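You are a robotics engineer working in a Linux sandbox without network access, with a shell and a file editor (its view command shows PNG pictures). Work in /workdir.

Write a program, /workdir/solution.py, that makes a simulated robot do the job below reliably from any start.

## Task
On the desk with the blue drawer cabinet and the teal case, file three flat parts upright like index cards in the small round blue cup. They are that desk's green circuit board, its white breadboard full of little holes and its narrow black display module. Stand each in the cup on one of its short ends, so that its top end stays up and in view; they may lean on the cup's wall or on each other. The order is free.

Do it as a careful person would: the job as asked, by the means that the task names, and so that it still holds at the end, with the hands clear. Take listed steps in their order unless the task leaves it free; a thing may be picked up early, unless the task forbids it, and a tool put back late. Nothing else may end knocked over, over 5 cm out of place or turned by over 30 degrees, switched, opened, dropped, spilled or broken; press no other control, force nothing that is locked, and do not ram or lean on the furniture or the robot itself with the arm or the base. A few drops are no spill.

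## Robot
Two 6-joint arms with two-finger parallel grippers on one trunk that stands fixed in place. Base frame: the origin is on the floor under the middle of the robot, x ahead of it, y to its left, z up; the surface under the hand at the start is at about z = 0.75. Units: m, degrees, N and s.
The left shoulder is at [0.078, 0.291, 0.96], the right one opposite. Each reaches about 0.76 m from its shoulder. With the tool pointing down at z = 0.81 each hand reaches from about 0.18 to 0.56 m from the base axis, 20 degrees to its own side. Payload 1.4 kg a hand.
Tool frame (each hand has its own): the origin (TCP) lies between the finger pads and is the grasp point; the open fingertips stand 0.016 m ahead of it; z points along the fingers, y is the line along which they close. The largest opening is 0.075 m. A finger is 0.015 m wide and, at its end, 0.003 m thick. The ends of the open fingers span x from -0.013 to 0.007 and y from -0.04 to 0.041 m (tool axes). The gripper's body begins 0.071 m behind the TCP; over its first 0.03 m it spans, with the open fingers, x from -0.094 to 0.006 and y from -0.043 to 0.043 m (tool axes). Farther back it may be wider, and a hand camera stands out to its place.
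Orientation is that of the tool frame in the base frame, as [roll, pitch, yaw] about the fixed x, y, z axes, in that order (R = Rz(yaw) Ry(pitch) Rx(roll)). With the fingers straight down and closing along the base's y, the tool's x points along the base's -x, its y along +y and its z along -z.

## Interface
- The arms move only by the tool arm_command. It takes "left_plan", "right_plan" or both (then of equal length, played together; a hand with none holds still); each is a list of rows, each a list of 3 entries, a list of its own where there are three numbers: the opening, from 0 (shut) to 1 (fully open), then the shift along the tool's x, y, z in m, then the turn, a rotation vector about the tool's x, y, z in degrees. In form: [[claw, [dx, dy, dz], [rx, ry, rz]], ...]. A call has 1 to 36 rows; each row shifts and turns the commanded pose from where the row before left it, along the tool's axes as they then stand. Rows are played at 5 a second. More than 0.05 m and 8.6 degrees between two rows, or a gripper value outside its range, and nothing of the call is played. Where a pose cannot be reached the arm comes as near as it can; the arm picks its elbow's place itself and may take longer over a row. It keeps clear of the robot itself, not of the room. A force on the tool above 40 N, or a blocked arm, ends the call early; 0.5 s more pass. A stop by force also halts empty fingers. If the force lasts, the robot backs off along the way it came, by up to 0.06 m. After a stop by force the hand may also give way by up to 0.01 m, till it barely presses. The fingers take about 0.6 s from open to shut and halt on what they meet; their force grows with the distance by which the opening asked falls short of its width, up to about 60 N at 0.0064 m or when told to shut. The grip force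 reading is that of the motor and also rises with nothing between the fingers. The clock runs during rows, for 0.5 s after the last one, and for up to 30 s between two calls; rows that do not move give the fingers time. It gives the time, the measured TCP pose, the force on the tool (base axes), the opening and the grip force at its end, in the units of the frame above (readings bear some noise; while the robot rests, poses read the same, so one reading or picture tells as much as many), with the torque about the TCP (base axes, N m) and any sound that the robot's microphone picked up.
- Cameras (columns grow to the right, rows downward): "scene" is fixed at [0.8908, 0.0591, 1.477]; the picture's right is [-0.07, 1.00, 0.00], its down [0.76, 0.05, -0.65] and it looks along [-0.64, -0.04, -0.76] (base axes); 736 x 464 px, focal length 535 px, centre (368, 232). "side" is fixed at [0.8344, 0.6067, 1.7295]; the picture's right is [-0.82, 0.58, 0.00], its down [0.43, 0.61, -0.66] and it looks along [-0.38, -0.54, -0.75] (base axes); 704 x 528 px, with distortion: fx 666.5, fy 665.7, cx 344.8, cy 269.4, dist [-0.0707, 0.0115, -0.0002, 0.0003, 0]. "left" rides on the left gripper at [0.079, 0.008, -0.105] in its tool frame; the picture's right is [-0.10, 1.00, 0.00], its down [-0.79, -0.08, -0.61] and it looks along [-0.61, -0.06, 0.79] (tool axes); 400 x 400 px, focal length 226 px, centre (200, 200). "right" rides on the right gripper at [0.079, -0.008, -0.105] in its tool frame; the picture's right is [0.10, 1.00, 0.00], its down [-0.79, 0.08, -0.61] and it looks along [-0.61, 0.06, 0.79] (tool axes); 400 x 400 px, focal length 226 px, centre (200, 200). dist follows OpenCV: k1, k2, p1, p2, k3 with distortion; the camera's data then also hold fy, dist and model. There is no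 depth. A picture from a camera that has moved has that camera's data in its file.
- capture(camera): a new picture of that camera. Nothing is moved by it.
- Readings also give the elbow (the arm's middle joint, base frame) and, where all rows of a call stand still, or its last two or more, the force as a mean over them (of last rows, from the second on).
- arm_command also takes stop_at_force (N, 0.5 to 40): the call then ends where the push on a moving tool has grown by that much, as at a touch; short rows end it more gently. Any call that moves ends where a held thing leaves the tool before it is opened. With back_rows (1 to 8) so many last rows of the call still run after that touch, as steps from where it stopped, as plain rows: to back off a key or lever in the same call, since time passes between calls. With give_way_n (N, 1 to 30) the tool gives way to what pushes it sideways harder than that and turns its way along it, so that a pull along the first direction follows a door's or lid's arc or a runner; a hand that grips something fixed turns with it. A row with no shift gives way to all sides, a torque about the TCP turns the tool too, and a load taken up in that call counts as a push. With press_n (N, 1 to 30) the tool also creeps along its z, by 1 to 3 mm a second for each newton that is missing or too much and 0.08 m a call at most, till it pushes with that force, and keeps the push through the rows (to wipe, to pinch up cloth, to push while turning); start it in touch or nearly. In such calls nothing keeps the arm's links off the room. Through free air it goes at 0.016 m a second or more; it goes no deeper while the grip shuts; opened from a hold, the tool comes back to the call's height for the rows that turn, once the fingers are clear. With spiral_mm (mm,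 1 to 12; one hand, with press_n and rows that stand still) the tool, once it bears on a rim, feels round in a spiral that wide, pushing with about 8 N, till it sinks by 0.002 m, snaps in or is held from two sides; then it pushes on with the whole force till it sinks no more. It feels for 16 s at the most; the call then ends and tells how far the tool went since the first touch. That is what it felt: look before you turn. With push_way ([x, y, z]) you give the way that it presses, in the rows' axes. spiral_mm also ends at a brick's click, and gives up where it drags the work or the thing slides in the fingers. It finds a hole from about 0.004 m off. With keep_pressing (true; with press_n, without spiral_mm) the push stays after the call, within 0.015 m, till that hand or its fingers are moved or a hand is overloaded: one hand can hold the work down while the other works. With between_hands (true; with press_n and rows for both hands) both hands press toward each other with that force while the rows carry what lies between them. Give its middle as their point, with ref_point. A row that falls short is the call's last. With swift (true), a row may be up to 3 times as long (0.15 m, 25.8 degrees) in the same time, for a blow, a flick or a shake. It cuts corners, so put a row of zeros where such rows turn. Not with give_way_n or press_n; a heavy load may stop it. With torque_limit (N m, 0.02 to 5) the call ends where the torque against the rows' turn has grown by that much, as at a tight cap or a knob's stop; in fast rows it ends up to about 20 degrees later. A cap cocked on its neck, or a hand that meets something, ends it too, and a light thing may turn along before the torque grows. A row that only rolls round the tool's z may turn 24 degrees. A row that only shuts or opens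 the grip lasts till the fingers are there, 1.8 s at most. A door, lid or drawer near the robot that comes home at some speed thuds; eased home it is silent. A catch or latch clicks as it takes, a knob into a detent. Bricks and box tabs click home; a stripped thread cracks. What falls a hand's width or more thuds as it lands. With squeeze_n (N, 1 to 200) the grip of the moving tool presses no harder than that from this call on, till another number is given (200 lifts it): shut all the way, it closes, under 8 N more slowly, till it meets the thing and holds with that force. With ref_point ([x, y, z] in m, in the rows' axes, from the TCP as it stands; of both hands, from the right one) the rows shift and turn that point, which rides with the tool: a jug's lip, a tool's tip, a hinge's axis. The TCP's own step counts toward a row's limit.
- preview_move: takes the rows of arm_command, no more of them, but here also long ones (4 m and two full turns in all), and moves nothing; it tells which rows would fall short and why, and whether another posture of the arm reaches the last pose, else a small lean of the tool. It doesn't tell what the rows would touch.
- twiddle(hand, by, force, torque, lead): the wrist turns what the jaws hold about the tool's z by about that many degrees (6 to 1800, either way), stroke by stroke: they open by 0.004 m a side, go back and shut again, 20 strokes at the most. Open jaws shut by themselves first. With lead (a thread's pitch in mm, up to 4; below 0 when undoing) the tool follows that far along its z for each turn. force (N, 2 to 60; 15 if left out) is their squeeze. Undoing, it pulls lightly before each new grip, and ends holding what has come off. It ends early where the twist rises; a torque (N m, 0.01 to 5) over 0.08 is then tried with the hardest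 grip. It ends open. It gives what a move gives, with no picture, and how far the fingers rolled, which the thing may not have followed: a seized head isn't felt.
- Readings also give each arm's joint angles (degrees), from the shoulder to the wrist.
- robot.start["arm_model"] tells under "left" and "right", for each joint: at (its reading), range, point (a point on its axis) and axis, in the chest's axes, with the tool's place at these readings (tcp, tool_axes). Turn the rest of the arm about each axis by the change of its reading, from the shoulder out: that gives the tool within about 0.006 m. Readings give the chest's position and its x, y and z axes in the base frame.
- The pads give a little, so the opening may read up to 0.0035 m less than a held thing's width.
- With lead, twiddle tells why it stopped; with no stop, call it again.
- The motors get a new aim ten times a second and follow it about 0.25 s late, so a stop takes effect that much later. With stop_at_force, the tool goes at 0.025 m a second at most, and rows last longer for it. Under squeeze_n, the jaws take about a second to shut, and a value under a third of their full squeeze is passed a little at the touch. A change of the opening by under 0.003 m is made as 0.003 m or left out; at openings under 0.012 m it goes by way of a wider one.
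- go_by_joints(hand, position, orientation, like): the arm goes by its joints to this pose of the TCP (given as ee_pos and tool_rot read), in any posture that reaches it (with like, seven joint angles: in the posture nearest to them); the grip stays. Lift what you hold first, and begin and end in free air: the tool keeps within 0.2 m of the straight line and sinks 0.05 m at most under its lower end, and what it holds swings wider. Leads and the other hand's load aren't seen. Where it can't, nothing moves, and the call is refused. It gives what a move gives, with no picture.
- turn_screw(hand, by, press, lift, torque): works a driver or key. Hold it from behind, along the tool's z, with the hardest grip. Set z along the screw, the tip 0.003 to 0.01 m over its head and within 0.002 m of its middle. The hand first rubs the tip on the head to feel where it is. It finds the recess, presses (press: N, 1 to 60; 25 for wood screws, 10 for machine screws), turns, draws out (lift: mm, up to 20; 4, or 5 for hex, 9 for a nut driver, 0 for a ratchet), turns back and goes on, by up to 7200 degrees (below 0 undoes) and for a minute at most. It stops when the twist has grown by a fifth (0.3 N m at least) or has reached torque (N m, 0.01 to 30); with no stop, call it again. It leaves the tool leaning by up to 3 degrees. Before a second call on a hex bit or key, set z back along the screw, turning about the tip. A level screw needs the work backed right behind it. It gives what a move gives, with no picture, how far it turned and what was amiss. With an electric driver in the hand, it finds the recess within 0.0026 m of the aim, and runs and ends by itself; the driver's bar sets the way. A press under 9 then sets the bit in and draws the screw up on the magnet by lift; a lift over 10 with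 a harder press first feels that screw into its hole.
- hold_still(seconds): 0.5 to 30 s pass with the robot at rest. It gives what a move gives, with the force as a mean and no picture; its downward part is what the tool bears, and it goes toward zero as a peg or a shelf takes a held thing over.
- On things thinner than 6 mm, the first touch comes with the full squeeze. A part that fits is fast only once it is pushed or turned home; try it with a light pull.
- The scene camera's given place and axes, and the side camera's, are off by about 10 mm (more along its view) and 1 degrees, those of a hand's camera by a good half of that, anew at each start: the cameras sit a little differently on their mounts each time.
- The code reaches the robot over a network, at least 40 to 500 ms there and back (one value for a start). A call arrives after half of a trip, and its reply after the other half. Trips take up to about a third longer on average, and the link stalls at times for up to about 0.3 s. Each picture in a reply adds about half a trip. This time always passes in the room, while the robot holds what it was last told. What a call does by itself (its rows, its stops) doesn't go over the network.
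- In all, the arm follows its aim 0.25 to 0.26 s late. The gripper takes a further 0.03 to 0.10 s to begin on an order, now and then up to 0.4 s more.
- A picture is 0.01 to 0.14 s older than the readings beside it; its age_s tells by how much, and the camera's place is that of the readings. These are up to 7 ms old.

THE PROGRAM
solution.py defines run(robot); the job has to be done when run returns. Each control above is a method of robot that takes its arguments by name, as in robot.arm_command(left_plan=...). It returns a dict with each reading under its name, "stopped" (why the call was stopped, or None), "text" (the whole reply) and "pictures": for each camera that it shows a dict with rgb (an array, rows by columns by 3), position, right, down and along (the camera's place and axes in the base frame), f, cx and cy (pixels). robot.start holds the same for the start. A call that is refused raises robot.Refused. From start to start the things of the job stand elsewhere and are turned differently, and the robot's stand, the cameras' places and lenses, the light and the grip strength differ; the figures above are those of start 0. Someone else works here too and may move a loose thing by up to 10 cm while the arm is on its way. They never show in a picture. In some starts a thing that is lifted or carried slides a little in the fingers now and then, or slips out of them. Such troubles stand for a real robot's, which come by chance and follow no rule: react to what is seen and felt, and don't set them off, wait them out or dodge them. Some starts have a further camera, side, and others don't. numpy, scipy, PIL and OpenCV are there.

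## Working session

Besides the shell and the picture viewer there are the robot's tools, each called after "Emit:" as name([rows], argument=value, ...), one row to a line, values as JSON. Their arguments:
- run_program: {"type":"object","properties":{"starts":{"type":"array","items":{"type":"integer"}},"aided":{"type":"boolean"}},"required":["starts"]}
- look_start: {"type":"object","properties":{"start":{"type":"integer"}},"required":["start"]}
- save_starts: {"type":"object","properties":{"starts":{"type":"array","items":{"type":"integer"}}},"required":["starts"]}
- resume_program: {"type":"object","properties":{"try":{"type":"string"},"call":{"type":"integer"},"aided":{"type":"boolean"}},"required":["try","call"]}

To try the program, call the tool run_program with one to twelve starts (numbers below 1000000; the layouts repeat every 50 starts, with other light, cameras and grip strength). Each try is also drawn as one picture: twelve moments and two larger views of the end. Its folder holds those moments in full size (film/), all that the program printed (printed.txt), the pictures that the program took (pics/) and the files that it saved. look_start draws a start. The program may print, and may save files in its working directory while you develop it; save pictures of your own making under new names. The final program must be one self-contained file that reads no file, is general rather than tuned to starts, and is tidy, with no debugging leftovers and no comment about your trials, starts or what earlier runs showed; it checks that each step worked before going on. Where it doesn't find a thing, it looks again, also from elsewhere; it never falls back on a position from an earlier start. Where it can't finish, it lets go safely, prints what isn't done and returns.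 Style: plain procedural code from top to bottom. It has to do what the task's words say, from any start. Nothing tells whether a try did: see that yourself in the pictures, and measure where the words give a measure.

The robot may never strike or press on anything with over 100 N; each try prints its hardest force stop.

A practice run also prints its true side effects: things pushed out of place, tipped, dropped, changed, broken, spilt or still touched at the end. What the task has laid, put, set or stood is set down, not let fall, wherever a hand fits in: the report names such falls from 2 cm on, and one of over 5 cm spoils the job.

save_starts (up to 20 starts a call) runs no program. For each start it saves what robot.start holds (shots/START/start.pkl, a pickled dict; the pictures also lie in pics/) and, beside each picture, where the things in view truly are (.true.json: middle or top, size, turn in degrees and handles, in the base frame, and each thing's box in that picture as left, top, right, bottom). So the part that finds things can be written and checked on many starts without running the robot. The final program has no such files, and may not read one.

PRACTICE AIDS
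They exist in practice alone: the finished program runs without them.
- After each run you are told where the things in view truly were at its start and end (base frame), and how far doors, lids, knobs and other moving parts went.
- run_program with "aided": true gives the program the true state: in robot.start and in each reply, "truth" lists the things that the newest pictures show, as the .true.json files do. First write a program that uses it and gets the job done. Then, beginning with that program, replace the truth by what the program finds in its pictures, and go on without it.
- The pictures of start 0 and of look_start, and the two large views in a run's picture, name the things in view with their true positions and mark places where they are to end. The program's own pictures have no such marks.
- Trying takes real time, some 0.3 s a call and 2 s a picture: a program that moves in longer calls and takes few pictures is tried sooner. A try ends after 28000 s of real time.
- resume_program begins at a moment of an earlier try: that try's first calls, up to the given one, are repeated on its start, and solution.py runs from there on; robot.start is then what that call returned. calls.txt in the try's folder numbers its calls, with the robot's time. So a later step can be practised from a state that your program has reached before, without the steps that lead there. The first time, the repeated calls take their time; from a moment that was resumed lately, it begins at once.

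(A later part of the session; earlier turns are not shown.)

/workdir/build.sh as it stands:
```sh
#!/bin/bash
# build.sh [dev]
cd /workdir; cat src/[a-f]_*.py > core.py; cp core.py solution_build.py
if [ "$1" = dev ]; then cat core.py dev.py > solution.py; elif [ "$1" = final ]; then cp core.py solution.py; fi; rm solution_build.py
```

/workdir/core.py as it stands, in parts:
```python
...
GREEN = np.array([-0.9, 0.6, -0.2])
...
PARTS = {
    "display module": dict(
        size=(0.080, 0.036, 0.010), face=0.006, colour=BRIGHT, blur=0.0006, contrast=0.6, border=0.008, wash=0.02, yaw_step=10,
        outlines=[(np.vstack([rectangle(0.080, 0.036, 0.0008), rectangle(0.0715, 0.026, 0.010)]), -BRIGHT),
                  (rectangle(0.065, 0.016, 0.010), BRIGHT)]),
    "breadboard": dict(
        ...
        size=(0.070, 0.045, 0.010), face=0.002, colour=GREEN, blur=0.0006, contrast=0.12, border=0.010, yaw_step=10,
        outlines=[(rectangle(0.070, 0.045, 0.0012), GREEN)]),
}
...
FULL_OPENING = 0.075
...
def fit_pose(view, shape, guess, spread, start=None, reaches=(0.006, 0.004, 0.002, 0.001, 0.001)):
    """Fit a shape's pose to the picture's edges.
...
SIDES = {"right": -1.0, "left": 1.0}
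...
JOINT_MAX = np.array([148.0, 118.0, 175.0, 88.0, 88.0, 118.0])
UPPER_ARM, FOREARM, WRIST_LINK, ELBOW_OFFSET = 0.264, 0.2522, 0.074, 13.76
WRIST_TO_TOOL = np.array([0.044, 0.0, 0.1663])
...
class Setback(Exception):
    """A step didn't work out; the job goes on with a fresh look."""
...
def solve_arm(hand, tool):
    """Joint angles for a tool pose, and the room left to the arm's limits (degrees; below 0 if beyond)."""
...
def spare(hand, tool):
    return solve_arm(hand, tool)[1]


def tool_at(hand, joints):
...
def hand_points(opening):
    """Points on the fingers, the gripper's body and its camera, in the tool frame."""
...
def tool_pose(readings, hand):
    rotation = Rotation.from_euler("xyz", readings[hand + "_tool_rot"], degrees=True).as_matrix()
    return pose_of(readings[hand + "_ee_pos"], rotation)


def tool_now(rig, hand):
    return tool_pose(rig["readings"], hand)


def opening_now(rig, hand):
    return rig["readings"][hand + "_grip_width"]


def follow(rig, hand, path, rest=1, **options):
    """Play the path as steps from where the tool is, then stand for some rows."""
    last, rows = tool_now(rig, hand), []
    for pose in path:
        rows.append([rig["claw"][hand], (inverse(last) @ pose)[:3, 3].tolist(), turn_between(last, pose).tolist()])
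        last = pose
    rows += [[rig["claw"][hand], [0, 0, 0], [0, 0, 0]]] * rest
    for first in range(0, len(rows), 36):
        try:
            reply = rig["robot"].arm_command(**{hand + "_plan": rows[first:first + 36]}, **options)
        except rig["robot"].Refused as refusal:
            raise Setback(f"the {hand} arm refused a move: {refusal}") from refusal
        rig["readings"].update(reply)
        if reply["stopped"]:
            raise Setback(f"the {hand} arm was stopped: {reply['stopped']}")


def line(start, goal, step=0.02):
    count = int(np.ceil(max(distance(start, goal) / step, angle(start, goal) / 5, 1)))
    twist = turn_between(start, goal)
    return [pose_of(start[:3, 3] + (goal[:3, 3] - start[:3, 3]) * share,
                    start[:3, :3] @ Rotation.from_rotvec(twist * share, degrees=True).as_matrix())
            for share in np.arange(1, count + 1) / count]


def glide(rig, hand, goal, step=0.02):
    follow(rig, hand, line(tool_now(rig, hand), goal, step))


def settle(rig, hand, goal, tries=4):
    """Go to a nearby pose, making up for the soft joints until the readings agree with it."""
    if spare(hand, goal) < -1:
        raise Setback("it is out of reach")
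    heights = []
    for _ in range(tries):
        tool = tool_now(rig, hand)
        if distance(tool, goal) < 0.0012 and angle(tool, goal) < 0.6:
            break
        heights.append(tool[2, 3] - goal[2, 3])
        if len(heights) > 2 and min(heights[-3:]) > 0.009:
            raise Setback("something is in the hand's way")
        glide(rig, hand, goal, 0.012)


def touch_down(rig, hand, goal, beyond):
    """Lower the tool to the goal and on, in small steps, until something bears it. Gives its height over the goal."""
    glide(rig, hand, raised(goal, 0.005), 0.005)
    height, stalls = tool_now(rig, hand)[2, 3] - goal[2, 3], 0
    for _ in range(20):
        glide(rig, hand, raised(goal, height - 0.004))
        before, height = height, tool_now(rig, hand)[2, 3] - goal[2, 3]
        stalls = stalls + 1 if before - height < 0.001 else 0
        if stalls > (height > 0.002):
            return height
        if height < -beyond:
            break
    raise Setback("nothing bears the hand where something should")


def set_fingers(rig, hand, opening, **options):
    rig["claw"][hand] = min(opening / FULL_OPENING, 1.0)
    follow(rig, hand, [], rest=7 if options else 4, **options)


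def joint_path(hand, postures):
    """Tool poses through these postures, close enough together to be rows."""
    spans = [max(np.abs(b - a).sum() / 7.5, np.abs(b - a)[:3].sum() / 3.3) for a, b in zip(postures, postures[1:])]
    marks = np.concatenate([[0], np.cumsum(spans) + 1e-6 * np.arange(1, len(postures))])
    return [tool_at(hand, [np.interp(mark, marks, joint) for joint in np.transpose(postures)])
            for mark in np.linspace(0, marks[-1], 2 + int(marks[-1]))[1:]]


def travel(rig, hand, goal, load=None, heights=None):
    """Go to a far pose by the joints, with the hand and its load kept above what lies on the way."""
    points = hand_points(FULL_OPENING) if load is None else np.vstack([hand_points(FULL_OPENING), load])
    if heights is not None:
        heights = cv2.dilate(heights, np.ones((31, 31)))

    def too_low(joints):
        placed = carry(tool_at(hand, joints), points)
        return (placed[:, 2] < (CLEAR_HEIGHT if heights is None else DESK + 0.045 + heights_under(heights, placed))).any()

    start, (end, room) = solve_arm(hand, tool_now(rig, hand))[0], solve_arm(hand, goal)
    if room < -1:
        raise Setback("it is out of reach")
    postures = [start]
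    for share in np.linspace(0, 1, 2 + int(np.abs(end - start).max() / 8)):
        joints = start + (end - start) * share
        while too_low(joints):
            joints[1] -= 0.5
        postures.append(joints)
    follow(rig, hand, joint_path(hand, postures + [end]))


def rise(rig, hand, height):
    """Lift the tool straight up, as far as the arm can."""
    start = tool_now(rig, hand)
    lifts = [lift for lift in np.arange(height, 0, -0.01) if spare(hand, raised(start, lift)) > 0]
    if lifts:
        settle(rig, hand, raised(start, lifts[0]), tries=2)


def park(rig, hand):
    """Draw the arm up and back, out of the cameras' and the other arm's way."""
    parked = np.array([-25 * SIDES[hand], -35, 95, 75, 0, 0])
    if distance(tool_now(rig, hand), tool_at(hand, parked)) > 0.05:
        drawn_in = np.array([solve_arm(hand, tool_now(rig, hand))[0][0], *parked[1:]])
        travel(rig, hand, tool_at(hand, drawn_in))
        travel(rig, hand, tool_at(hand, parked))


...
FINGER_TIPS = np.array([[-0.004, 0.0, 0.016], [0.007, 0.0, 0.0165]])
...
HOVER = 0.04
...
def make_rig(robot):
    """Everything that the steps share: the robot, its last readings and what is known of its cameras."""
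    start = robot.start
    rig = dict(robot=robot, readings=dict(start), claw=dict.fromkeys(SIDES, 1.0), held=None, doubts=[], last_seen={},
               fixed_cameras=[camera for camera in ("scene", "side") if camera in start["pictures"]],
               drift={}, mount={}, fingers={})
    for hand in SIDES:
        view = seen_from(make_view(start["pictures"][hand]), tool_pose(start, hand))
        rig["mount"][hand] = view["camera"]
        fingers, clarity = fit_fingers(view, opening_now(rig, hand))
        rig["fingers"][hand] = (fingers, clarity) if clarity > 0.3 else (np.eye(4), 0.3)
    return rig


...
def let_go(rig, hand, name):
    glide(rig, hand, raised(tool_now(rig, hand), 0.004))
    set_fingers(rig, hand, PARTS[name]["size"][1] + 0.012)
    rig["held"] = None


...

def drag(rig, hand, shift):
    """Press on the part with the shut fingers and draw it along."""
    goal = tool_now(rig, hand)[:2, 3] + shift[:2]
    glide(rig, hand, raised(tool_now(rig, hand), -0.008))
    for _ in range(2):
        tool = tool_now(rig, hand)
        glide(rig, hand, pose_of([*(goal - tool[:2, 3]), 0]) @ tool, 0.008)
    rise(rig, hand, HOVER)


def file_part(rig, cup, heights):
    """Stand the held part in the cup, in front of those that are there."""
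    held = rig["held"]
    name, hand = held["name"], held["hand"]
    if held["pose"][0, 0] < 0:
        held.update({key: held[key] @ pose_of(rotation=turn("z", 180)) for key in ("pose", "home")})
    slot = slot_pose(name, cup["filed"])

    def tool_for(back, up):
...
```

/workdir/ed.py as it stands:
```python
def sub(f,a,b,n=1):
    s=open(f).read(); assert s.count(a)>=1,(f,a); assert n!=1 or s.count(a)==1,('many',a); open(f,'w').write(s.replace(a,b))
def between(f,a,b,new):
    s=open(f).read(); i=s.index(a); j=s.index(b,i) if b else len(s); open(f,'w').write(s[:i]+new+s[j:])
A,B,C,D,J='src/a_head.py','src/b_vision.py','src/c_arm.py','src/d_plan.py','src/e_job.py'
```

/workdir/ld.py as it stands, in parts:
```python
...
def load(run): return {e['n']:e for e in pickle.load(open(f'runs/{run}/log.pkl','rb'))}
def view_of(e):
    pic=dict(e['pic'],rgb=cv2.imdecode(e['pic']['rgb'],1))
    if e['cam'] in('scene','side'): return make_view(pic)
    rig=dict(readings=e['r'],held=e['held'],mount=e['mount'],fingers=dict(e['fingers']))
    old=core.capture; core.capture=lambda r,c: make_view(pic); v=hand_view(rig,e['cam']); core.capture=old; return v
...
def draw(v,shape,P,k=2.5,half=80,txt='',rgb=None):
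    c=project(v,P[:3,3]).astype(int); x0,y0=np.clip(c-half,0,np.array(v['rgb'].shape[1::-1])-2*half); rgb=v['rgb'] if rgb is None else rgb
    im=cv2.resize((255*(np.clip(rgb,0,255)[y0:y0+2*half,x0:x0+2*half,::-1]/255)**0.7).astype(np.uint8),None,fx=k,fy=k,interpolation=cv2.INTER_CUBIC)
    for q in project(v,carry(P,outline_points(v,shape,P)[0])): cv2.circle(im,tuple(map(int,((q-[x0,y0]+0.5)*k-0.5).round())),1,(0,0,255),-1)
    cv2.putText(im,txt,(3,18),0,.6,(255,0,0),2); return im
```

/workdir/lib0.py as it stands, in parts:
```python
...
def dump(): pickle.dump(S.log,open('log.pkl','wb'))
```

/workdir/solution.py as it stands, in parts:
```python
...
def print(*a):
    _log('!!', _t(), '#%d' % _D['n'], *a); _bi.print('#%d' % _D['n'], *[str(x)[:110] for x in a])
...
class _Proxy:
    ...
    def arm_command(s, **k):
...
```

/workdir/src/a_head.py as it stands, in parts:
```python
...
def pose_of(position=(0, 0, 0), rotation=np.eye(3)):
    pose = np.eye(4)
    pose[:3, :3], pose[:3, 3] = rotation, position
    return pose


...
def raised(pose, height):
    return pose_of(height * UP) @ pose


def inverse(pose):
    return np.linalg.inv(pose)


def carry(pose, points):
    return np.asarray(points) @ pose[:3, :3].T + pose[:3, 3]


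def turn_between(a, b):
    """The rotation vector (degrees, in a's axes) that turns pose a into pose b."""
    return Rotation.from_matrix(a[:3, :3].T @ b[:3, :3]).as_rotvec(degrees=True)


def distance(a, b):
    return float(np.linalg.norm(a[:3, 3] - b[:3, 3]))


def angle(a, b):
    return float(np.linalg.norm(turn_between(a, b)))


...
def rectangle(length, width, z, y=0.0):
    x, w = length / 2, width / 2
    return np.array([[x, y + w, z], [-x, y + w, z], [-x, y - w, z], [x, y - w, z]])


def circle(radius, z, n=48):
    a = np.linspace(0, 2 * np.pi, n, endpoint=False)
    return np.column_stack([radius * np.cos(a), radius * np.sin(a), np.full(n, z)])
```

```bash
cd /workdir; cat > x1.py <<'E'

import pickle
def run(robot):
    hand='right'; rng=np.random.default_rng(0); rec=[]
    cmd=tool_pose(robot.start,hand); R=dict(robot.start)
    def play(path,tag,rest=1):
        nonlocal cmd
        rows=[]
        for p in path:
            rows.append([1.0,(inverse(cmd)@p)[:3,3].tolist(),turn_between(cmd,p).tolist()]); cmd=p
        rows+=[[1.0,[0,0,0],[0,0,0]]]*rest
        for i in range(0,len(rows),36):
            r=robot.arm_command(right_plan=rows[i:i+36]); R.update(r)
            if r['stopped']: print(r['stopped']); cmd=tool_pose(r,hand)
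        rec.append((tag,solve_arm(hand,cmd)[0],solve_arm(hand,tool_pose(R,hand))[0],R['right_joint angles'],R['right_wrist_force']))
    for k,q0 in enumerate([[20,35,85,60,0,20],[25,45,62,-10,0,0],[25,25,115,-40,0,0],[20,50,55,25,5,-80]]):
        q0=np.array(q0,float); print(tool_at(hand,q0)[:3,3])
        play(joint_path(hand,[solve_arm(hand,cmd)[0],q0]),(k,'go'))
        for d in [0.5]*6+[-0.5]*12+[0.5]*6:
            q0=q0+d*np.array([1,-1,1,1,1,1]); play([tool_at(hand,q0)],(k,'ramp'))
        for i in range(14):
            play(line(cmd,tool_at(hand,q0+rng.uniform(-2.5,2.5,6)),0.012),(k,'rand'))
        play([],(k,'wait'),10)
    pickle.dump(rec,open('rec.pkl','wb'))
E
cat src/a_head.py src/b_vision.py src/c_arm.py x1.py > solution.py; python3 - <<'E'
from core import *
for q in [[20,35,85,60,0,20],[25,45,62,-10,0,0],[25,25,115,-40,0,0],[20,50,55,25,5,-80]]:
    T=tool_at('right',q); print(T[:3,3].round(3), carry(T,hand_points(0.075))[:,2].min())
E
```

```text
[ 0.415 -0.187  0.865] 0.8494255221383861
[ 0.687 -0.008  1.059] 0.9809646084553458
[ 0.571 -0.062  0.965] 0.892339631651682
[ 0.651 -0.023  0.967] 0.9250198209339262
```

Emit:
run_program(starts=[34,1])

```text
start 34: the program ran to its end; ended at 236 s after 160 calls; force stops 0; side effects: none; picture: runs/010_start34/film.png
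truly, at the start (base frame, m): breadboard middle [0.691, -0.192, 0.754], turned 146.0 degrees; spare cup top [0.694, -0.004, 0.754], turned -44.0 degrees; controller board middle [0.535, 0.082, 0.755], turned -127.0 degrees; display module middle [0.657, -0.099, 0.755], turned -169.0 degrees; controller board middle [0.51, -0.384, 0.755], turned 170.0 degrees; quadcopter propeller middle [0.575, 0.325, 1.052], turned to 0.0 degrees (shut 0.0, open 360.0); screwdriver middle [0.456, -0.467, 0.761], turned 164.0 degrees; servo middle [0.448, -0.542, 0.764], turned 176.0 degrees; sorting cup middle [0.694, -0.004, 0.78], turned -44.0 degrees; wire reel middle [0.519, -0.565, 0.768], turned 166.0 degrees
truly, at the end (base frame, m): breadboard middle [0.691, -0.192, 0.754], turned 146.0 degrees; spare cup top [0.694, -0.004, 0.754], turned -44.0 degrees; controller board middle [0.535, 0.082, 0.755], turned -127.0 degrees; display module middle [0.657, -0.099, 0.755], turned -169.0 degrees; sorting cup middle [0.694, -0.004, 0.78], turned -44.0 degrees; drone motor middle [0.851, 0.04, 0.767], turned -172.0 degrees; robot wheel middle [0.82, -0.131, 0.762], turned -156.0 degrees; stepper motor middle [0.811, 0.145, 0.779], turned -169.0 degrees; drone motor middle [0.906, 0.041, 0.767], turned 176.0 degrees; quadcopter propeller middle [0.575, 0.325, 1.052], turned to 0.0 degrees (shut 0.0, open 360.0); robot wheel middle [0.914, -0.131, 0.762], turned 173.0 degrees; propeller middle [0.996, -0.052, 0.753], turned -175.0 degrees
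truly, parts that move: quadcopter propeller turns from 0 (shut) to 360 (open) degrees: 0 at the start, 0 to 0 on the way, 0 at the end
[ 0.41491433 -0.18683644  0.86542552]
[ 0.68682027 -0.00770891  1.05946498]
[ 0.57114976 -0.06164695  0.96511326]
[ 0.65123707 -0.02344612  0.9667577 ]

start 1: the program ran to its end; ended at 257 s after 160 calls; force stops 0; side effects: none; picture: runs/010_start1/film.png
truly, at the start (base frame, m): breadboard middle [0.625, -0.246, 0.754], turned 155.0 degrees; controller board middle [0.536, -0.144, 0.755], turned -162.0 degrees; display module middle [0.721, 0.083, 0.755], turned 38.0 degrees; sorting cup middle [0.486, 0.1, 0.78], turned 172.0 degrees; quadcopter propeller middle [0.318, 0.424, 1.052], turned to 0.0 degrees (shut 0.0, open 360.0); stepper motor middle [0.591, 0.226, 0.779], turned -124.0 degrees; drone motor middle [0.693, 0.181, 0.767], turned -127.0 degrees; drone motor middle [0.731, 0.221, 0.767], turned -138.0 degrees; black office chair seat middle [0.319, -0.86, 0.638], turned to 0.0 degrees (shut 0.0, open 360.0)
truly, at the end (base frame, m): breadboard middle [0.625, -0.246, 0.754], turned 155.0 degrees; controller board middle [0.536, -0.144, 0.755], turned -162.0 degrees; display module middle [0.721, 0.083, 0.755], turned 38.0 degrees; sorting cup middle [0.486, 0.1, 0.78], turned 172.0 degrees; robot wheel middle [0.792, 0.038, 0.762], turned -111.0 degrees; controller board middle [0.773, -0.123, 0.755], turned -145.0 degrees; drone motor middle [0.693, 0.181, 0.767], turned -127.0 degrees; quadcopter propeller middle [0.318, 0.424, 1.052], turned to 0.0 degrees (shut 0.0, open 360.0); stepper motor middle [0.591, 0.226, 0.779], turned -124.0 degrees; robot wheel middle [0.858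, 0.105, 0.762], turned -142.0 degrees; drone motor middle [0.731, 0.221, 0.767], turned -138.0 degrees; screwdriver middle [0.794, -0.22, 0.761], turned -151.0 degrees; propeller middle [0.861, 0.218, 0.753], turned -130.0 degrees; servo middle [0.841, -0.278, 0.764], turned -139.0 degrees; wire reel middle [0.907, -0.244, 0.768], turned -149.0 degrees
truly, parts that move: quadcopter propeller turns from 0 (shut) to 360 (open) degrees: 0 at the start, 0 to 0 on the way, 0 at the end; black office chair seat turns from 0 (shut) to 360 (open) degrees: 0 at the start, 0 to 0 on the way, 0 at the end
[ 0.41491433 -0.18683644  0.86542552]
[ 0.68682027 -0.00770891  1.05946498]
[ 0.57114976 -0.06164695  0.96511326]
[ 0.65123707 -0.02344612  0.9667577 ]
```

```bash
cd /workdir; cat > t6.py <<'E'
import pickle,numpy as np
import matplotlib; matplotlib.use('Agg'); import matplotlib.pyplot as plt
fig,ax=plt.subplots(6,2,figsize=(18,12))
for c,r in enumerate(('010_start34','010_start1')):
    rec=pickle.load(open(f'runs/{r}/rec.pkl','rb'))
    C=np.array([x[1] for x in rec]); Q=np.array([x[2] for x in rec])
    for j in range(6):
        lag=(C-Q)[:,j]; dq=np.diff(Q[:,j],prepend=Q[0,j])
        ax[j,c].plot(lag,'k-',lw=.4); ax[j,c].scatter(range(len(lag)),lag,c=np.where(dq>0.15,'r',np.where(dq<-0.15,'b','y')),s=14); ax[j,c].grid()
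plt.tight_layout(); plt.savefig('v/a.png',dpi=80)
E
python3 t6.py
```

```text
Traceback (most recent call last):
  File "/workdir/t6.py", line 2, in <module>
    import matplotlib; matplotlib.use('Agg'); import matplotlib.pyplot as plt
    ^^^^^^^^^^^^^^^^^
ModuleNotFoundError: No module named 'matplotlib'
```

View /workdir/v/a.png

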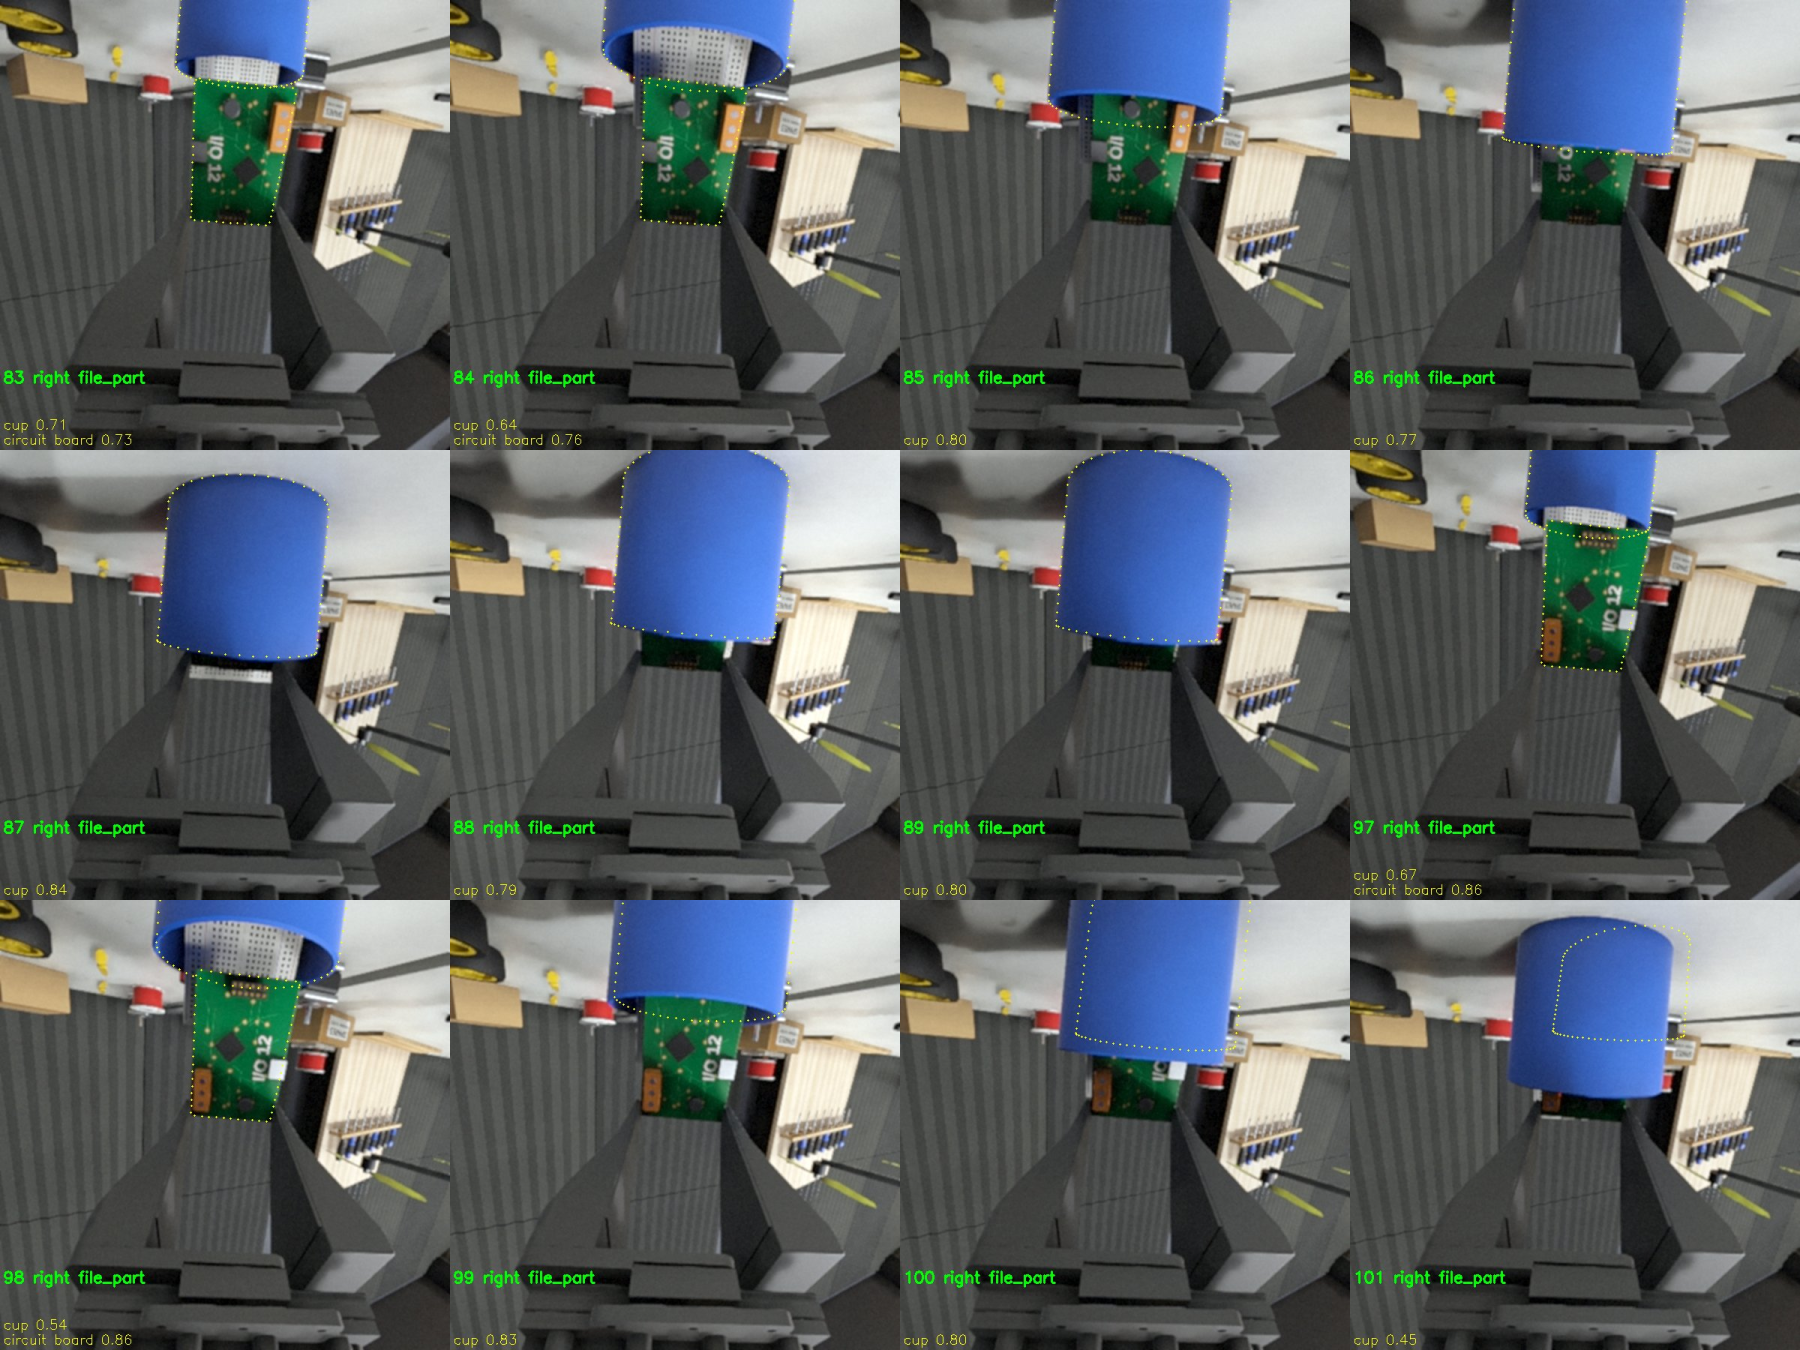

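```bash
cd /workdir; cat > t6.py <<'E'
import pickle,numpy as np,cv2
im=np.full((6*150,1400,3),255,np.uint8)
for c,r in enumerate(('010_start34','010_start1')):
    rec=pickle.load(open(f'runs/{r}/rec.pkl','rb'))
    C=np.array([x[1] for x in rec]); Q=np.array([x[2] for x in rec])
    for j in range(6):
        lag=(C-Q)[:,j]; dq=np.diff(Q[:,j],prepend=Q[0,j]); y0=j*150+75
        for g in (-1,0,1): cv2.line(im,(c*700,y0-g*45),(c*700+690,y0-g*45),(200,200,200),1)
        P=[(c*700+10+int(i*4.2),int(y0-45*l)) for i,l in enumerate(lag)]
        cv2.polylines(im,[np.array(P)],False,(120,120,120),1)
        for p,d in zip(P,dq): cv2.circle(im,p,2,(0,0,255) if d>0.15 else (255,0,0) if d<-0.15 else (0,170,0),-1)
cv2.imwrite('v/a.png',im)
E
python3 t6.py
```

```text
(no output)
```

View /workdir/v/a.png

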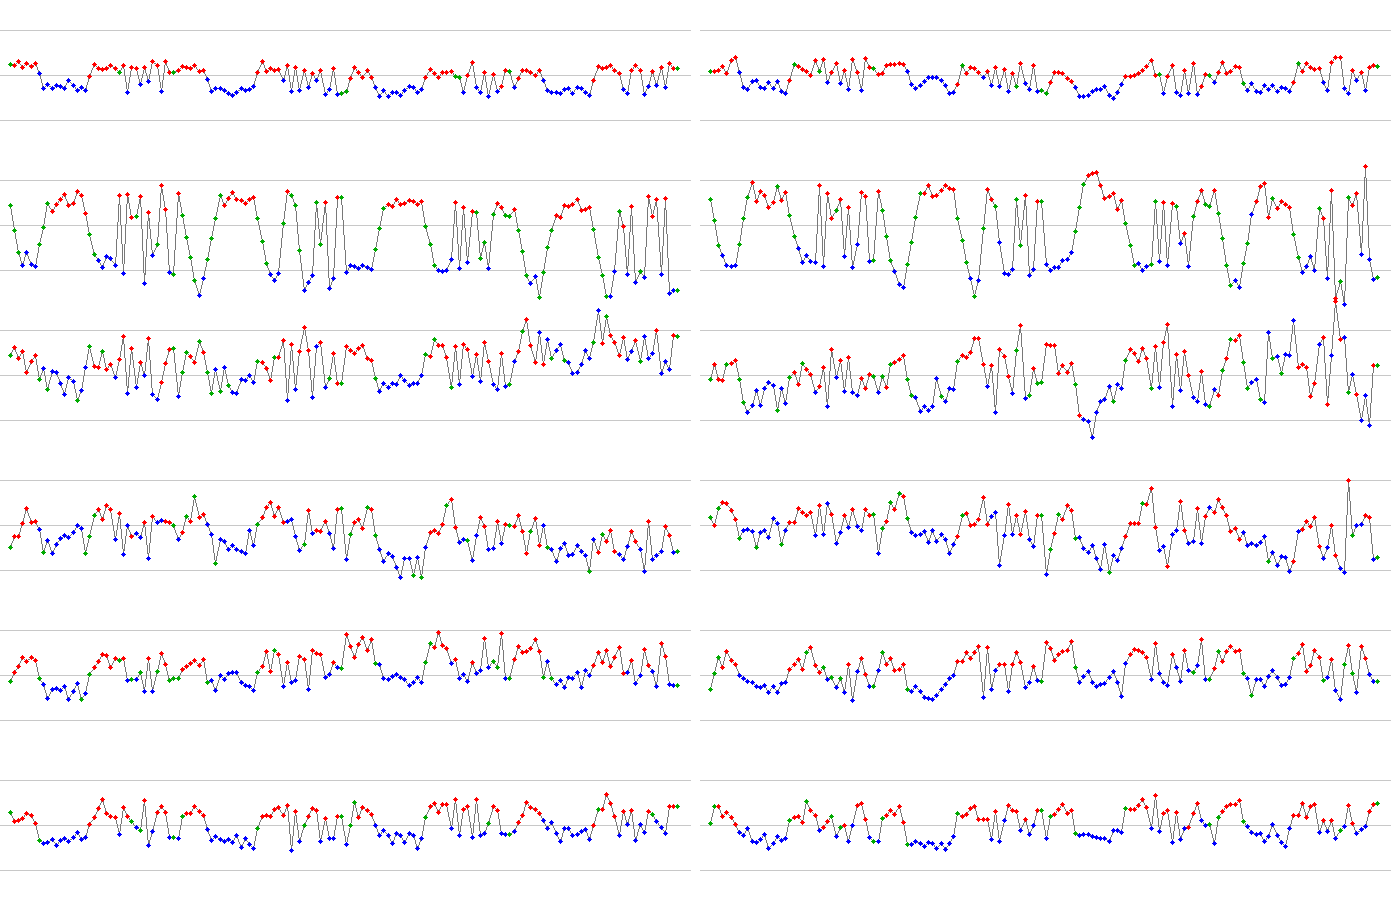

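```bash
cd /workdir; cat > t6.py <<'E'
import pickle,numpy as np
np.set_printoptions(precision=2,suppress=True,linewidth=170)
for r in ('010_start34','010_start1'):
    rec=pickle.load(open(f'runs/{r}/rec.pkl','rb'))
    C=np.array([x[1] for x in rec]); Q=np.array([x[2] for x in rec]); Jt=np.array([x[3] for x in rec])[:,[0,1,3,4,5,6]]; Jt[:,4]=90-Jt[:,4]
    print(r,'ik-read mean',(Q-Jt).mean(0),'sd',(Q-Jt).std(0))
    K=np.array([x[0][0] for x in rec]); lag=C-Jt; dq=np.diff(Jt,axis=0,prepend=Jt[:1])
    for k in range(4):
        up=[lag[(K==k)&(dq[:,j]>0.15),j] for j in range(6)]; dn=[lag[(K==k)&(dq[:,j]<-0.15),j] for j in range(6)]
        print(k,'+',np.array([u.mean() for u in up]),'-',np.array([u.mean() for u in dn]),'band',np.array([u.mean()-d.mean() for u,d in zip(up,dn)]),'sd',np.array([u.std() for u in up]),np.array([u.std() for u in dn]))
    print(lag[40:66,1]); print(dq[40:66,1]); print('wait',[dq[i] for i in range(39,160,40)])
E
python3 t6.py
```

```text
010_start34 ik-read mean [  0.     0.    -0.01  -0.    -0.   -29.96] sd [ 0.03  0.04  0.08  0.07  0.06 76.98]
0 + [ 0.19  0.52  0.36  0.11  0.31 38.81] - [-0.24 -0.85 -0.23 -0.22 -0.31 41.06] band [ 0.42  1.37  0.58  0.33  0.62 -2.25] sd [0.08 0.2  0.25 0.21 0.12 3.22] [0.12 0.23 0.24 0.22 0.12 3.01]
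1 + [ 0.13  0.59  0.45  0.15  0.3  -0.54] - [-0.32 -1.23 -0.18 -0.34 -0.11  1.23] band [ 0.45  1.82  0.63  0.5   0.42 -1.77] sd [0.06 0.1  0.34 0.18 0.14 3.1 ] [0.1  0.13 0.29 0.23 0.14 2.91]
2 + [ 0.04  0.46  0.54  0.08  0.63 -0.81] - [-0.37 -0.96 -0.18 -0.66 -0.03  1.2 ] band [ 0.42  1.42  0.72  0.74  0.65 -2.01] sd [0.1  0.08 0.12 0.22 0.2  2.91] [0.09 0.05 0.09 0.21 0.11 2.99]
3 + [   0.12    0.38    0.75   -0.18    0.44 -160.73] - [  -0.33   -1.28    0.38   -0.62   -0.04 -159.24] band [ 0.45  1.66  0.37  0.44  0.48 -1.5 ] sd [0.08 0.17 0.25 0.24 0.2  3.13] [0.09 0.2  0.3  0.24 0.16 3.23]
[ 0.7   0.2  -0.3  -0.7  -1.2  -1.6  -1.2  -0.8  -0.3   0.2   0.6   0.5   0.6   0.7   0.6   0.5   0.4   0.6   0.6   0.1  -0.4  -0.8  -1.1  -1.2  -1.2  -0.03]
[ 8.5  0.   0.  -0.1  0.  -0.1 -0.9  0.1  0.   0.   0.1  0.6  0.4  0.4  0.6  0.6  0.6  0.3  0.5  0.   0.  -0.1 -0.2 -0.4 -0.5  0. ]
wait [array([ 0. ,  0. ,  0. ,  0. , -0.1,  0. ]), array([-0.1,  0. ,  0. ,  0. ,  0. ,  0. ]), array([0., 0., 0., 0., 0., 0.]), array([0., 0., 0., 0., 0., 0.])]
010_start1 ik-read mean [ -0.01   0.02  -0.03   0.01   0.01 -29.96] sd [ 0.03  0.04  0.08  0.07  0.06 76.95]
0 + [ 0.16  0.59  0.08  0.26  0.26 39.09] - [-0.24 -0.79 -0.45 -0.1  -0.21 41.56] band [ 0.41  1.38  0.54  0.36  0.47 -2.47] sd [0.13 0.17 0.22 0.13 0.17 3.37] [0.13 0.14 0.24 0.18 0.15 2.79]
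1 + [ 0.12  0.76  0.36  0.26  0.37 -1.07] - [-0.22 -1.03 -0.51 -0.25 -0.27  1.26] band [ 0.33  1.78  0.87  0.51  0.65 -2.33] sd [0.11 0.11 0.34 0.23 0.13 2.96] [0.15 0.27 0.36 0.29 0.21 2.99]
2 + [ 0.02  0.62  0.41  0.13  0.58 -1.17] - [-0.38 -0.82 -0.63 -0.55 -0.08  0.97] band [ 0.39  1.44  1.04  0.68  0.66 -2.15] sd [0.13 0.36 0.28 0.37 0.12 2.68] [0.09 0.16 0.31 0.22 0.15 2.97]
3 + [   0.16    0.44    0.25    0.02    0.43 -161.15] - [  -0.3    -1.07    0.01   -0.51   -0.16 -159.4 ] band [ 0.46  1.51  0.24  0.54  0.59 -1.75] sd [0.14 0.66 0.59 0.41 0.2  2.9 ] [0.09 0.35 0.63 0.29 0.17 3.39]
[ 0.8   0.3  -0.3  -0.8  -1.   -1.4  -1.4  -0.8  -0.3   0.2   0.7   0.7   0.9   0.7   0.7   0.8   0.9   0.8   0.8   0.2  -0.3  -0.8  -1.2  -1.6  -1.2  -0.03]
[ 8.6  0.   0.1  0.  -0.3 -0.1 -0.5 -0.1  0.   0.   0.   0.5  0.3  0.7  0.5  0.4  0.4  0.6  0.5  0.1  0.   0.  -0.1 -0.1 -0.9  0. ]
wait [array([ 0. , -0.1,  0. ,  0. ,  0. ,  0. ]), array([0., 0., 0., 0., 0., 0.]), array([0., 0., 0., 0., 0., 0.]), array([ 0. , -0.1,  0. ,  0. ,  0. ,  0. ])]
```

```bash
cd /workdir; for r in 008_start2 008_start0 009_start18 009_start10 009_start34; do echo $r; f=runs/$r/log.txt; [ -f $f ] || f=runs/$r/printed.txt; grep -E "survey|lean .* true" $f | awk '/survey/{n=$0; sub(/.*survey #[0-9]* /,"",n); n=substr(n,1,1); if(n!=p) printf "\n%s:",n; p=n; next} {printf " %s/%s",$(NF-2),$NF}'; echo; done; cat > t6.py <<'E'
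from ld import *
L=load('009_start34')
for n in (81,82,83,84,85,95,96,97,98):
    e=L[n]; t=[t for t in e['truth'] if t['name']=='controller board' and t['centre'][1]>-0.3]; print(n,t)
E
python3 t6.py | cut -c1-260
```

```text
008_start2

c:
d:
b:
c:
008_start0

c:
d:
b:
c:
009_start18

c:
d: 15.7/17 15.3/17 15.8/18 16.6/18 17.1/17
b: 16.3/14 14.6/13 16.3/15 16.6/15 15.4/14
c: 15.3/9 14.9/10 16.0/11 15.4/11 15.3/11
009_start10

c:
d: 15.3/15 16.8/16 17.0/15 15.6/15 16.6/15 15.8/14 16.2/14
b: 16.2/15 15.8/15 16.3/15 16.4/15 16.4/15 16.5/15 15.9/15 15.9/15
c: 15.3/12 16.3/13 16.8/13 16.4/12 16.3/12 15.2/11
009_start34

c:
d: 14.7/16 18.3/19 16.1/16 16.8/16 16.5/15 15.7/15 16.2/15 15.7/15
b: 7.9/7 14.9/15 16.5/16 16.5/16 14.2/13 15.6/15 16.0/15 16.1/15 15.9/15
c: 12.3/8 15.2/11 16.5/12 16.4/12 16.2/11 15.9/10 15.1/10 12.1/8 15.9/12 15.2/11 13.8/11 9.3/10 9.1/12
81 [{'name': 'controller board', 'centre': [0.429, -0.09, 0.755], 'size': [0.07, 0.046, 0.01], 'yaw': -90.0, 'tilt': 0, 'foot_top_z': [0.75, 0.76]}]
82 [{'name': 'controller board', 'centre': [0.433, -0.089, 0.783], 'size': [0.07, 0.046, 0.01], 'yaw': -89.0, 'tilt': 0, 'foot_top_z': [0.778, 0.788]}]
83 [{'name': 'controller board', 'centre': [0.642, -0.027, 0.86], 'size': [0.07, 0.046, 0.01], 'yaw': 19.0, 'tilt': 82, 'foot_top_z': [0.824, 0.896]}]
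84 [{'name': 'controller board', 'centre': [0.691, -0.003, 0.853], 'size': [0.07, 0.046, 0.01], 'yaw': 24.0, 'tilt': 79, 'foot_top_z': [0.817, 0.888]}]
85 [{'name': 'controller board', 'centre': [0.688, -0.002, 0.834], 'size': [0.07, 0.046, 0.01], 'yaw': 24.0, 'tilt': 78, 'foot_top_z': [0.799, 0.869]}]
95 [{'name': 'controller board', 'centre': [0.427, -0.085, 0.755], 'size': [0.07, 0.046, 0.01], 'yaw': -92.0, 'tilt': 0, 'foot_top_z': [0.75, 0.76]}]
96 [{'name': 'controller board', 'centre': [0.428, -0.085, 0.787], 'size': [0.07, 0.046, 0.01], 'yaw': -93.0, 'tilt': 1, 'foot_top_z': [0.781, 0.792]}]
97 [{'name': 'controller board', 'centre': [0.638, -0.026, 0.857], 'size': [0.07, 0.046, 0.01], 'yaw': -155.0, 'tilt': 82, 'foot_top_z': [0.822, 0.893]}]
98 [{'name': 'controller board', 'centre': [0.69, -0.003, 0.851], 'size': [0.07, 0.046, 0.01], 'yaw': -154.0, 'tilt': 78, 'foot_top_z': [0.816, 0.887]}]
```

```bash
cd /workdir; cat > t6.py <<'E'
from ld import *
S=[]
for r in ('009_start18','009_start10','009_start34'):
    L=load(r)
    for n,e in L.items():
        tr=[c for c in e['calls'] if c[0]=='track']
        if e['held'] and e['held']['name']=='circuit board' and tr and (r!='009_start34' or n<90):
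            t=[t for t in e['truth'] if t['name']=='controller board' and t['tilt']>30]
            if t and t[0]['foot_top_z'][0]>0.812: S.append((view_of(e),L[n+1]['held']['pose'],tr[0][2],90-t[0]['tilt']))
print(len(S))
for l,w,z in ((70,45,1.2),(70,46,1.2),(70,44,1.2),(70,45,0),(69,45,1.2),(71,45,1.2),(72,45,1.2),(70,43,1.2)):
    sh=dict(PARTS['circuit board'],outlines=[(rectangle(l/1000,w/1000,z/1000),GREEN)]); o=[]
    for v,h,cup,tl in S:
        p,s=fit_pose(v,sh,v['tool']@h,(0.01,0.003,0.005,3,8,4))
        o.append('%.1f(%.2f,%.1f)'%(np.degrees(np.arcsin(abs((inverse(cup)@p)[2,2])))-tl,s,1000*carry(inverse(p)@v['tool'],FINGER_TIPS[1])[2]))
    print(l,w,z,*o)
v,h,cup,tl=S[1]; p,s=fit_pose(v,PARTS['circuit board'],v['tool']@h,(0.01,0.003,0.005,3,8,4))
v2,h2,_,_=S[-1]; p2,s=fit_pose(v2,PARTS['circuit board'],v2['tool']@h2,(0.01,0.003,0.005,3,8,4))
cv2.imwrite('v/a.png',np.hstack([draw(v,PARTS['circuit board'],p,k=4,half=85),draw(v2,PARTS['circuit board'],p2,k=4,half=85)]))
E
./build.sh; python3 t6.py
```

```text
6
70 45 1.2 6.2(0.80,4.2) 4.9(0.82,3.8) 3.3(0.76,1.4) 3.3(0.76,1.3) 4.3(0.73,2.6) 4.2(0.76,2.4)
70 46 1.2 1.6(0.84,4.4) 0.3(0.84,3.7) 0.9(0.76,2.3) 0.7(0.75,2.1) 1.4(0.75,3.3) 1.6(0.77,3.1)
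70 44 1.2 10.6(0.73,3.3) 8.9(0.78,3.3) 5.6(0.76,0.7) 5.7(0.78,0.5) 6.7(0.69,1.8) 6.6(0.73,1.7)
70 45 0 6.1(0.80,3.0) 4.9(0.82,2.6) 3.3(0.76,0.3) 3.3(0.76,0.1) 4.3(0.73,1.4) 4.2(0.76,1.2)
69 45 1.2 2.8(0.85,2.3) 1.8(0.79,1.8) 1.7(0.73,0.2) 1.7(0.75,-0.0) 2.4(0.76,1.3) 2.5(0.78,1.1)
71 45 1.2 9.2(0.73,5.6) 7.6(0.76,5.5) 5.1(0.78,2.6) 4.9(0.78,2.5) 6.2(0.73,3.8) 5.8(0.76,3.7)
72 45 1.2 11.8(0.75,6.7) 10.2(0.73,6.9) 8.5(0.71,2.9) 6.3(0.73,3.8) 9.8(0.69,4.0) 7.1(0.65,5.0)
70 43 1.2 13.9(0.71,2.0) 12.8(0.71,2.2) 7.6(0.61,-0.1) 7.7(0.63,-0.3) 8.6(0.61,1.1) 8.6(0.63,0.9)
```

View /workdir/v/a.png

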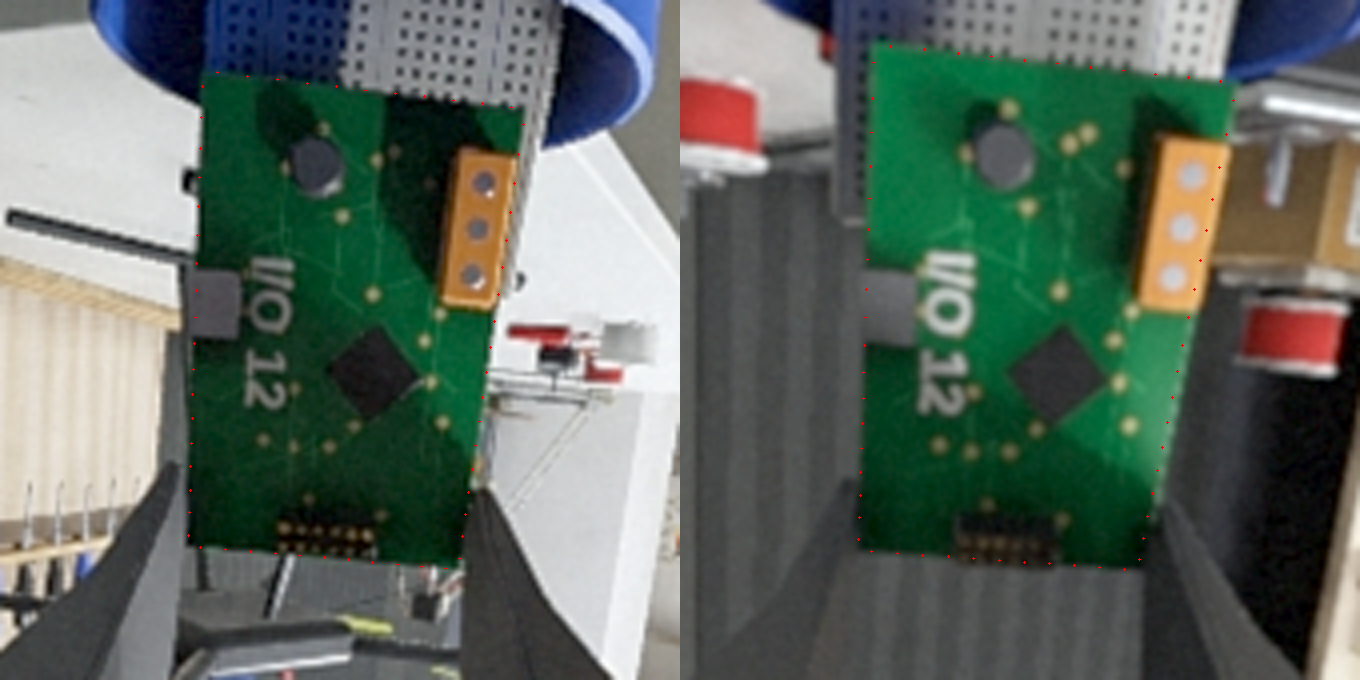

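```bash
cd /workdir; python3 - <<'E'
from ed import *
sub(B,"outlines=[(rectangle(0.070, 0.045, 0.0012), GREEN)]","outlines=[(rectangle(0.0686, 0.045, 0.0012), GREEN)]")
between(C,"def follow(","def glide(",'''def line(start, goal, step=0.02, degrees=5):
    count = int(np.ceil(max(distance(start, goal) / step, angle(start, goal) / degrees, 1)))
    twist = turn_between(start, goal)
    return [pose_of(start[:3, 3] + (goal[:3, 3] - start[:3, 3]) * share,
                    start[:3, :3] @ Rotation.from_rotvec(twist * share, degrees=True).as_matrix())
            for share in np.arange(1, count + 1) / count]


def play(rig, hand, path, rest=1, **options):
    """Play the path as steps from where the tool is, then stand for some rows."""
    last, rows = tool_now(rig, hand), []
    for waypoint in path:
        for pose in line(last, waypoint, 0.045, 8.4):
            rows.append([rig["claw"][hand], (inverse(last) @ pose)[:3, 3].tolist(), turn_between(last, pose).tolist()])
            last = pose
    rows += [[rig["claw"][hand], [0, 0, 0], [0, 0, 0]]] * rest
    for first in range(0, len(rows), 36):
        try:
            reply = rig["robot"].arm_command(**{hand + "_plan": rows[first:first + 36]}, **options)
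        except rig["robot"].Refused as refusal:
            raise Setback(f"the {hand} arm refused a move: {refusal}") from refusal
        rig["readings"].update(reply)
        if reply["stopped"]:
            rig["lead"][hand] = np.zeros(6)
            raise Setback(f"the {hand} arm was stopped: {reply['stopped']}")


def follow(rig, hand, path):
    """Go along the path. Where a joint turns back, its aim is first led across the joint's friction."""
    start = joints = joints_now(rig, hand)
    lead, aims = rig["lead"][hand], []
    for pose in path:
        change = solve_arm(hand, pose)[0] - joints
        way = np.sign(change) * (np.abs(change) > 0.08)
        joints, lead = joints + change, lead + way * np.maximum(FRICTION - way * lead, 0)
        aims.append(tool_at(hand, joints + lead - rig["lead"][hand]))
    play(rig, hand, aims)
    reached = joints_now(rig, hand)
    rig["lead"][hand] = np.where(np.abs(reached - start) > 0.2, np.clip(lead, -FRICTION, FRICTION), lead + joints - reached)


''')
sub(C,"UPPER_ARM, FOREARM,  ".strip()+" WRIST_LINK, ELBOW_OFFSET =","FRICTION = np.array([0.2, 0.7, 0.25, 0.2, 0.25, 0.25])  # degrees by which a joint trails its aim\nUPPER_ARM, FOREARM, WRIST_LINK, ELBOW_OFFSET =")
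sub(C,'''def opening_now(''','''def joints_now(rig, hand):
    return solve_arm(hand, tool_now(rig, hand))[0]


def opening_now(''')
between(C,"def settle(","def joint_path(",'''def settle(rig, hand, goal, tries=4):
    """Go to a nearby pose, making up for the soft joints until the readings agree with it. A little too low will do."""
    if spare(hand, goal) < -1:
        raise Setback("it is out of reach")
    heights = []
    for _ in range(tries):
        tool = tool_now(rig, hand)
        heights.append(tool[2, 3] - goal[2, 3])
        aim = raised(goal, heights[-1]) if -0.005 < heights[-1] < 0.002 else goal
        if distance(tool, aim) < 0.001 and angle(tool, aim) < 0.6:
            break
        if len(heights) > 2 and min(heights[-3:]) > 0.009:
            raise Setback("something is in the hand's way")
        glide(rig, hand, aim, 0.012)


def touch_down(rig, hand, goal, beyond):
    """Lower the tool to the goal and on, in small steps, until something bears it. Gives its height over the goal."""
    height, stalls = min(tool_now(rig, hand)[2, 3] - goal[2, 3], 0.009), 0
    for _ in range(20):
        before = tool_now(rig, hand)[2, 3] - goal[2, 3]
        glide(rig, hand, raised(goal, height - 0.004), 0.005)
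        height = tool_now(rig, hand)[2, 3] - goal[2, 3]
        stalls = stalls + 1 if before - height < 0.001 else 0
        if stalls > (height > 0.002) + (height > 0.005):
            return height
        if height < -beyond:
            break
    raise Setback("nothing bears the hand where something should")


def set_fingers(rig, hand, opening, **options):
    rig["claw"][hand] = min(opening / FULL_OPENING, 1.0)
    play(rig, hand, [], rest=7 if options else 4, **options)


''')
sub(C,"start, (end, room) = solve_arm(hand, tool_now(rig, hand))[0], solve_arm(hand, goal)","start, (end, room) = joints_now(rig, hand), solve_arm(hand, goal)")
sub(C,"[solve_arm(hand, tool_now(rig, hand))[0][0], *parked[1:]]","[joints_now(rig, hand)[0], *parked[1:]]")
sub(J,"drift={}, mount={}, fingers={})","lead=dict.fromkeys(SIDES, np.zeros(6)), drift={}, mount={}, fingers={})")
sub(J,"glide(rig, hand, raised(tool_now(rig, hand), 0.004))","glide(rig, hand, raised(tool_now(rig, hand), 0.0015))")
between(J,"def drag(","def file_part(",'''def drag(rig, hand, shift):
    """Press on the part with the shut fingers and draw it along."""
    goal = tool_now(rig, hand)[:2, 3] + shift[:2]
    play(rig, hand, [raised(tool_now(rig, hand), -0.008)])
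    for _ in range(2):
        tool = tool_now(rig, hand)
        play(rig, hand, line(tool, pose_of([*(goal - tool[:2, 3]), 0]) @ tool, 0.008))
    rise(rig, hand, HOVER)


''')
E
grep -n "check_map\|check_hold" src/*.py
```

```text
src/e_job.py:92:def check_map(rig, hand, source, mapped, seen, leeway):
src/e_job.py:115:def check_hold(rig, view):
src/e_job.py:169:        check_map(rig, cup["hand"], source, mapped, cup["pose"], 0.015)
src/e_job.py:214:    check_map(rig, hand, source, mapped, part, 0.025)
src/e_job.py:248:    check_hold(rig, hand_view(rig, hand))
src/e_job.py:262:    check_hold(rig, hand_view(rig, hand))
src/e_job.py:297:                check_hold(rig, view)
```

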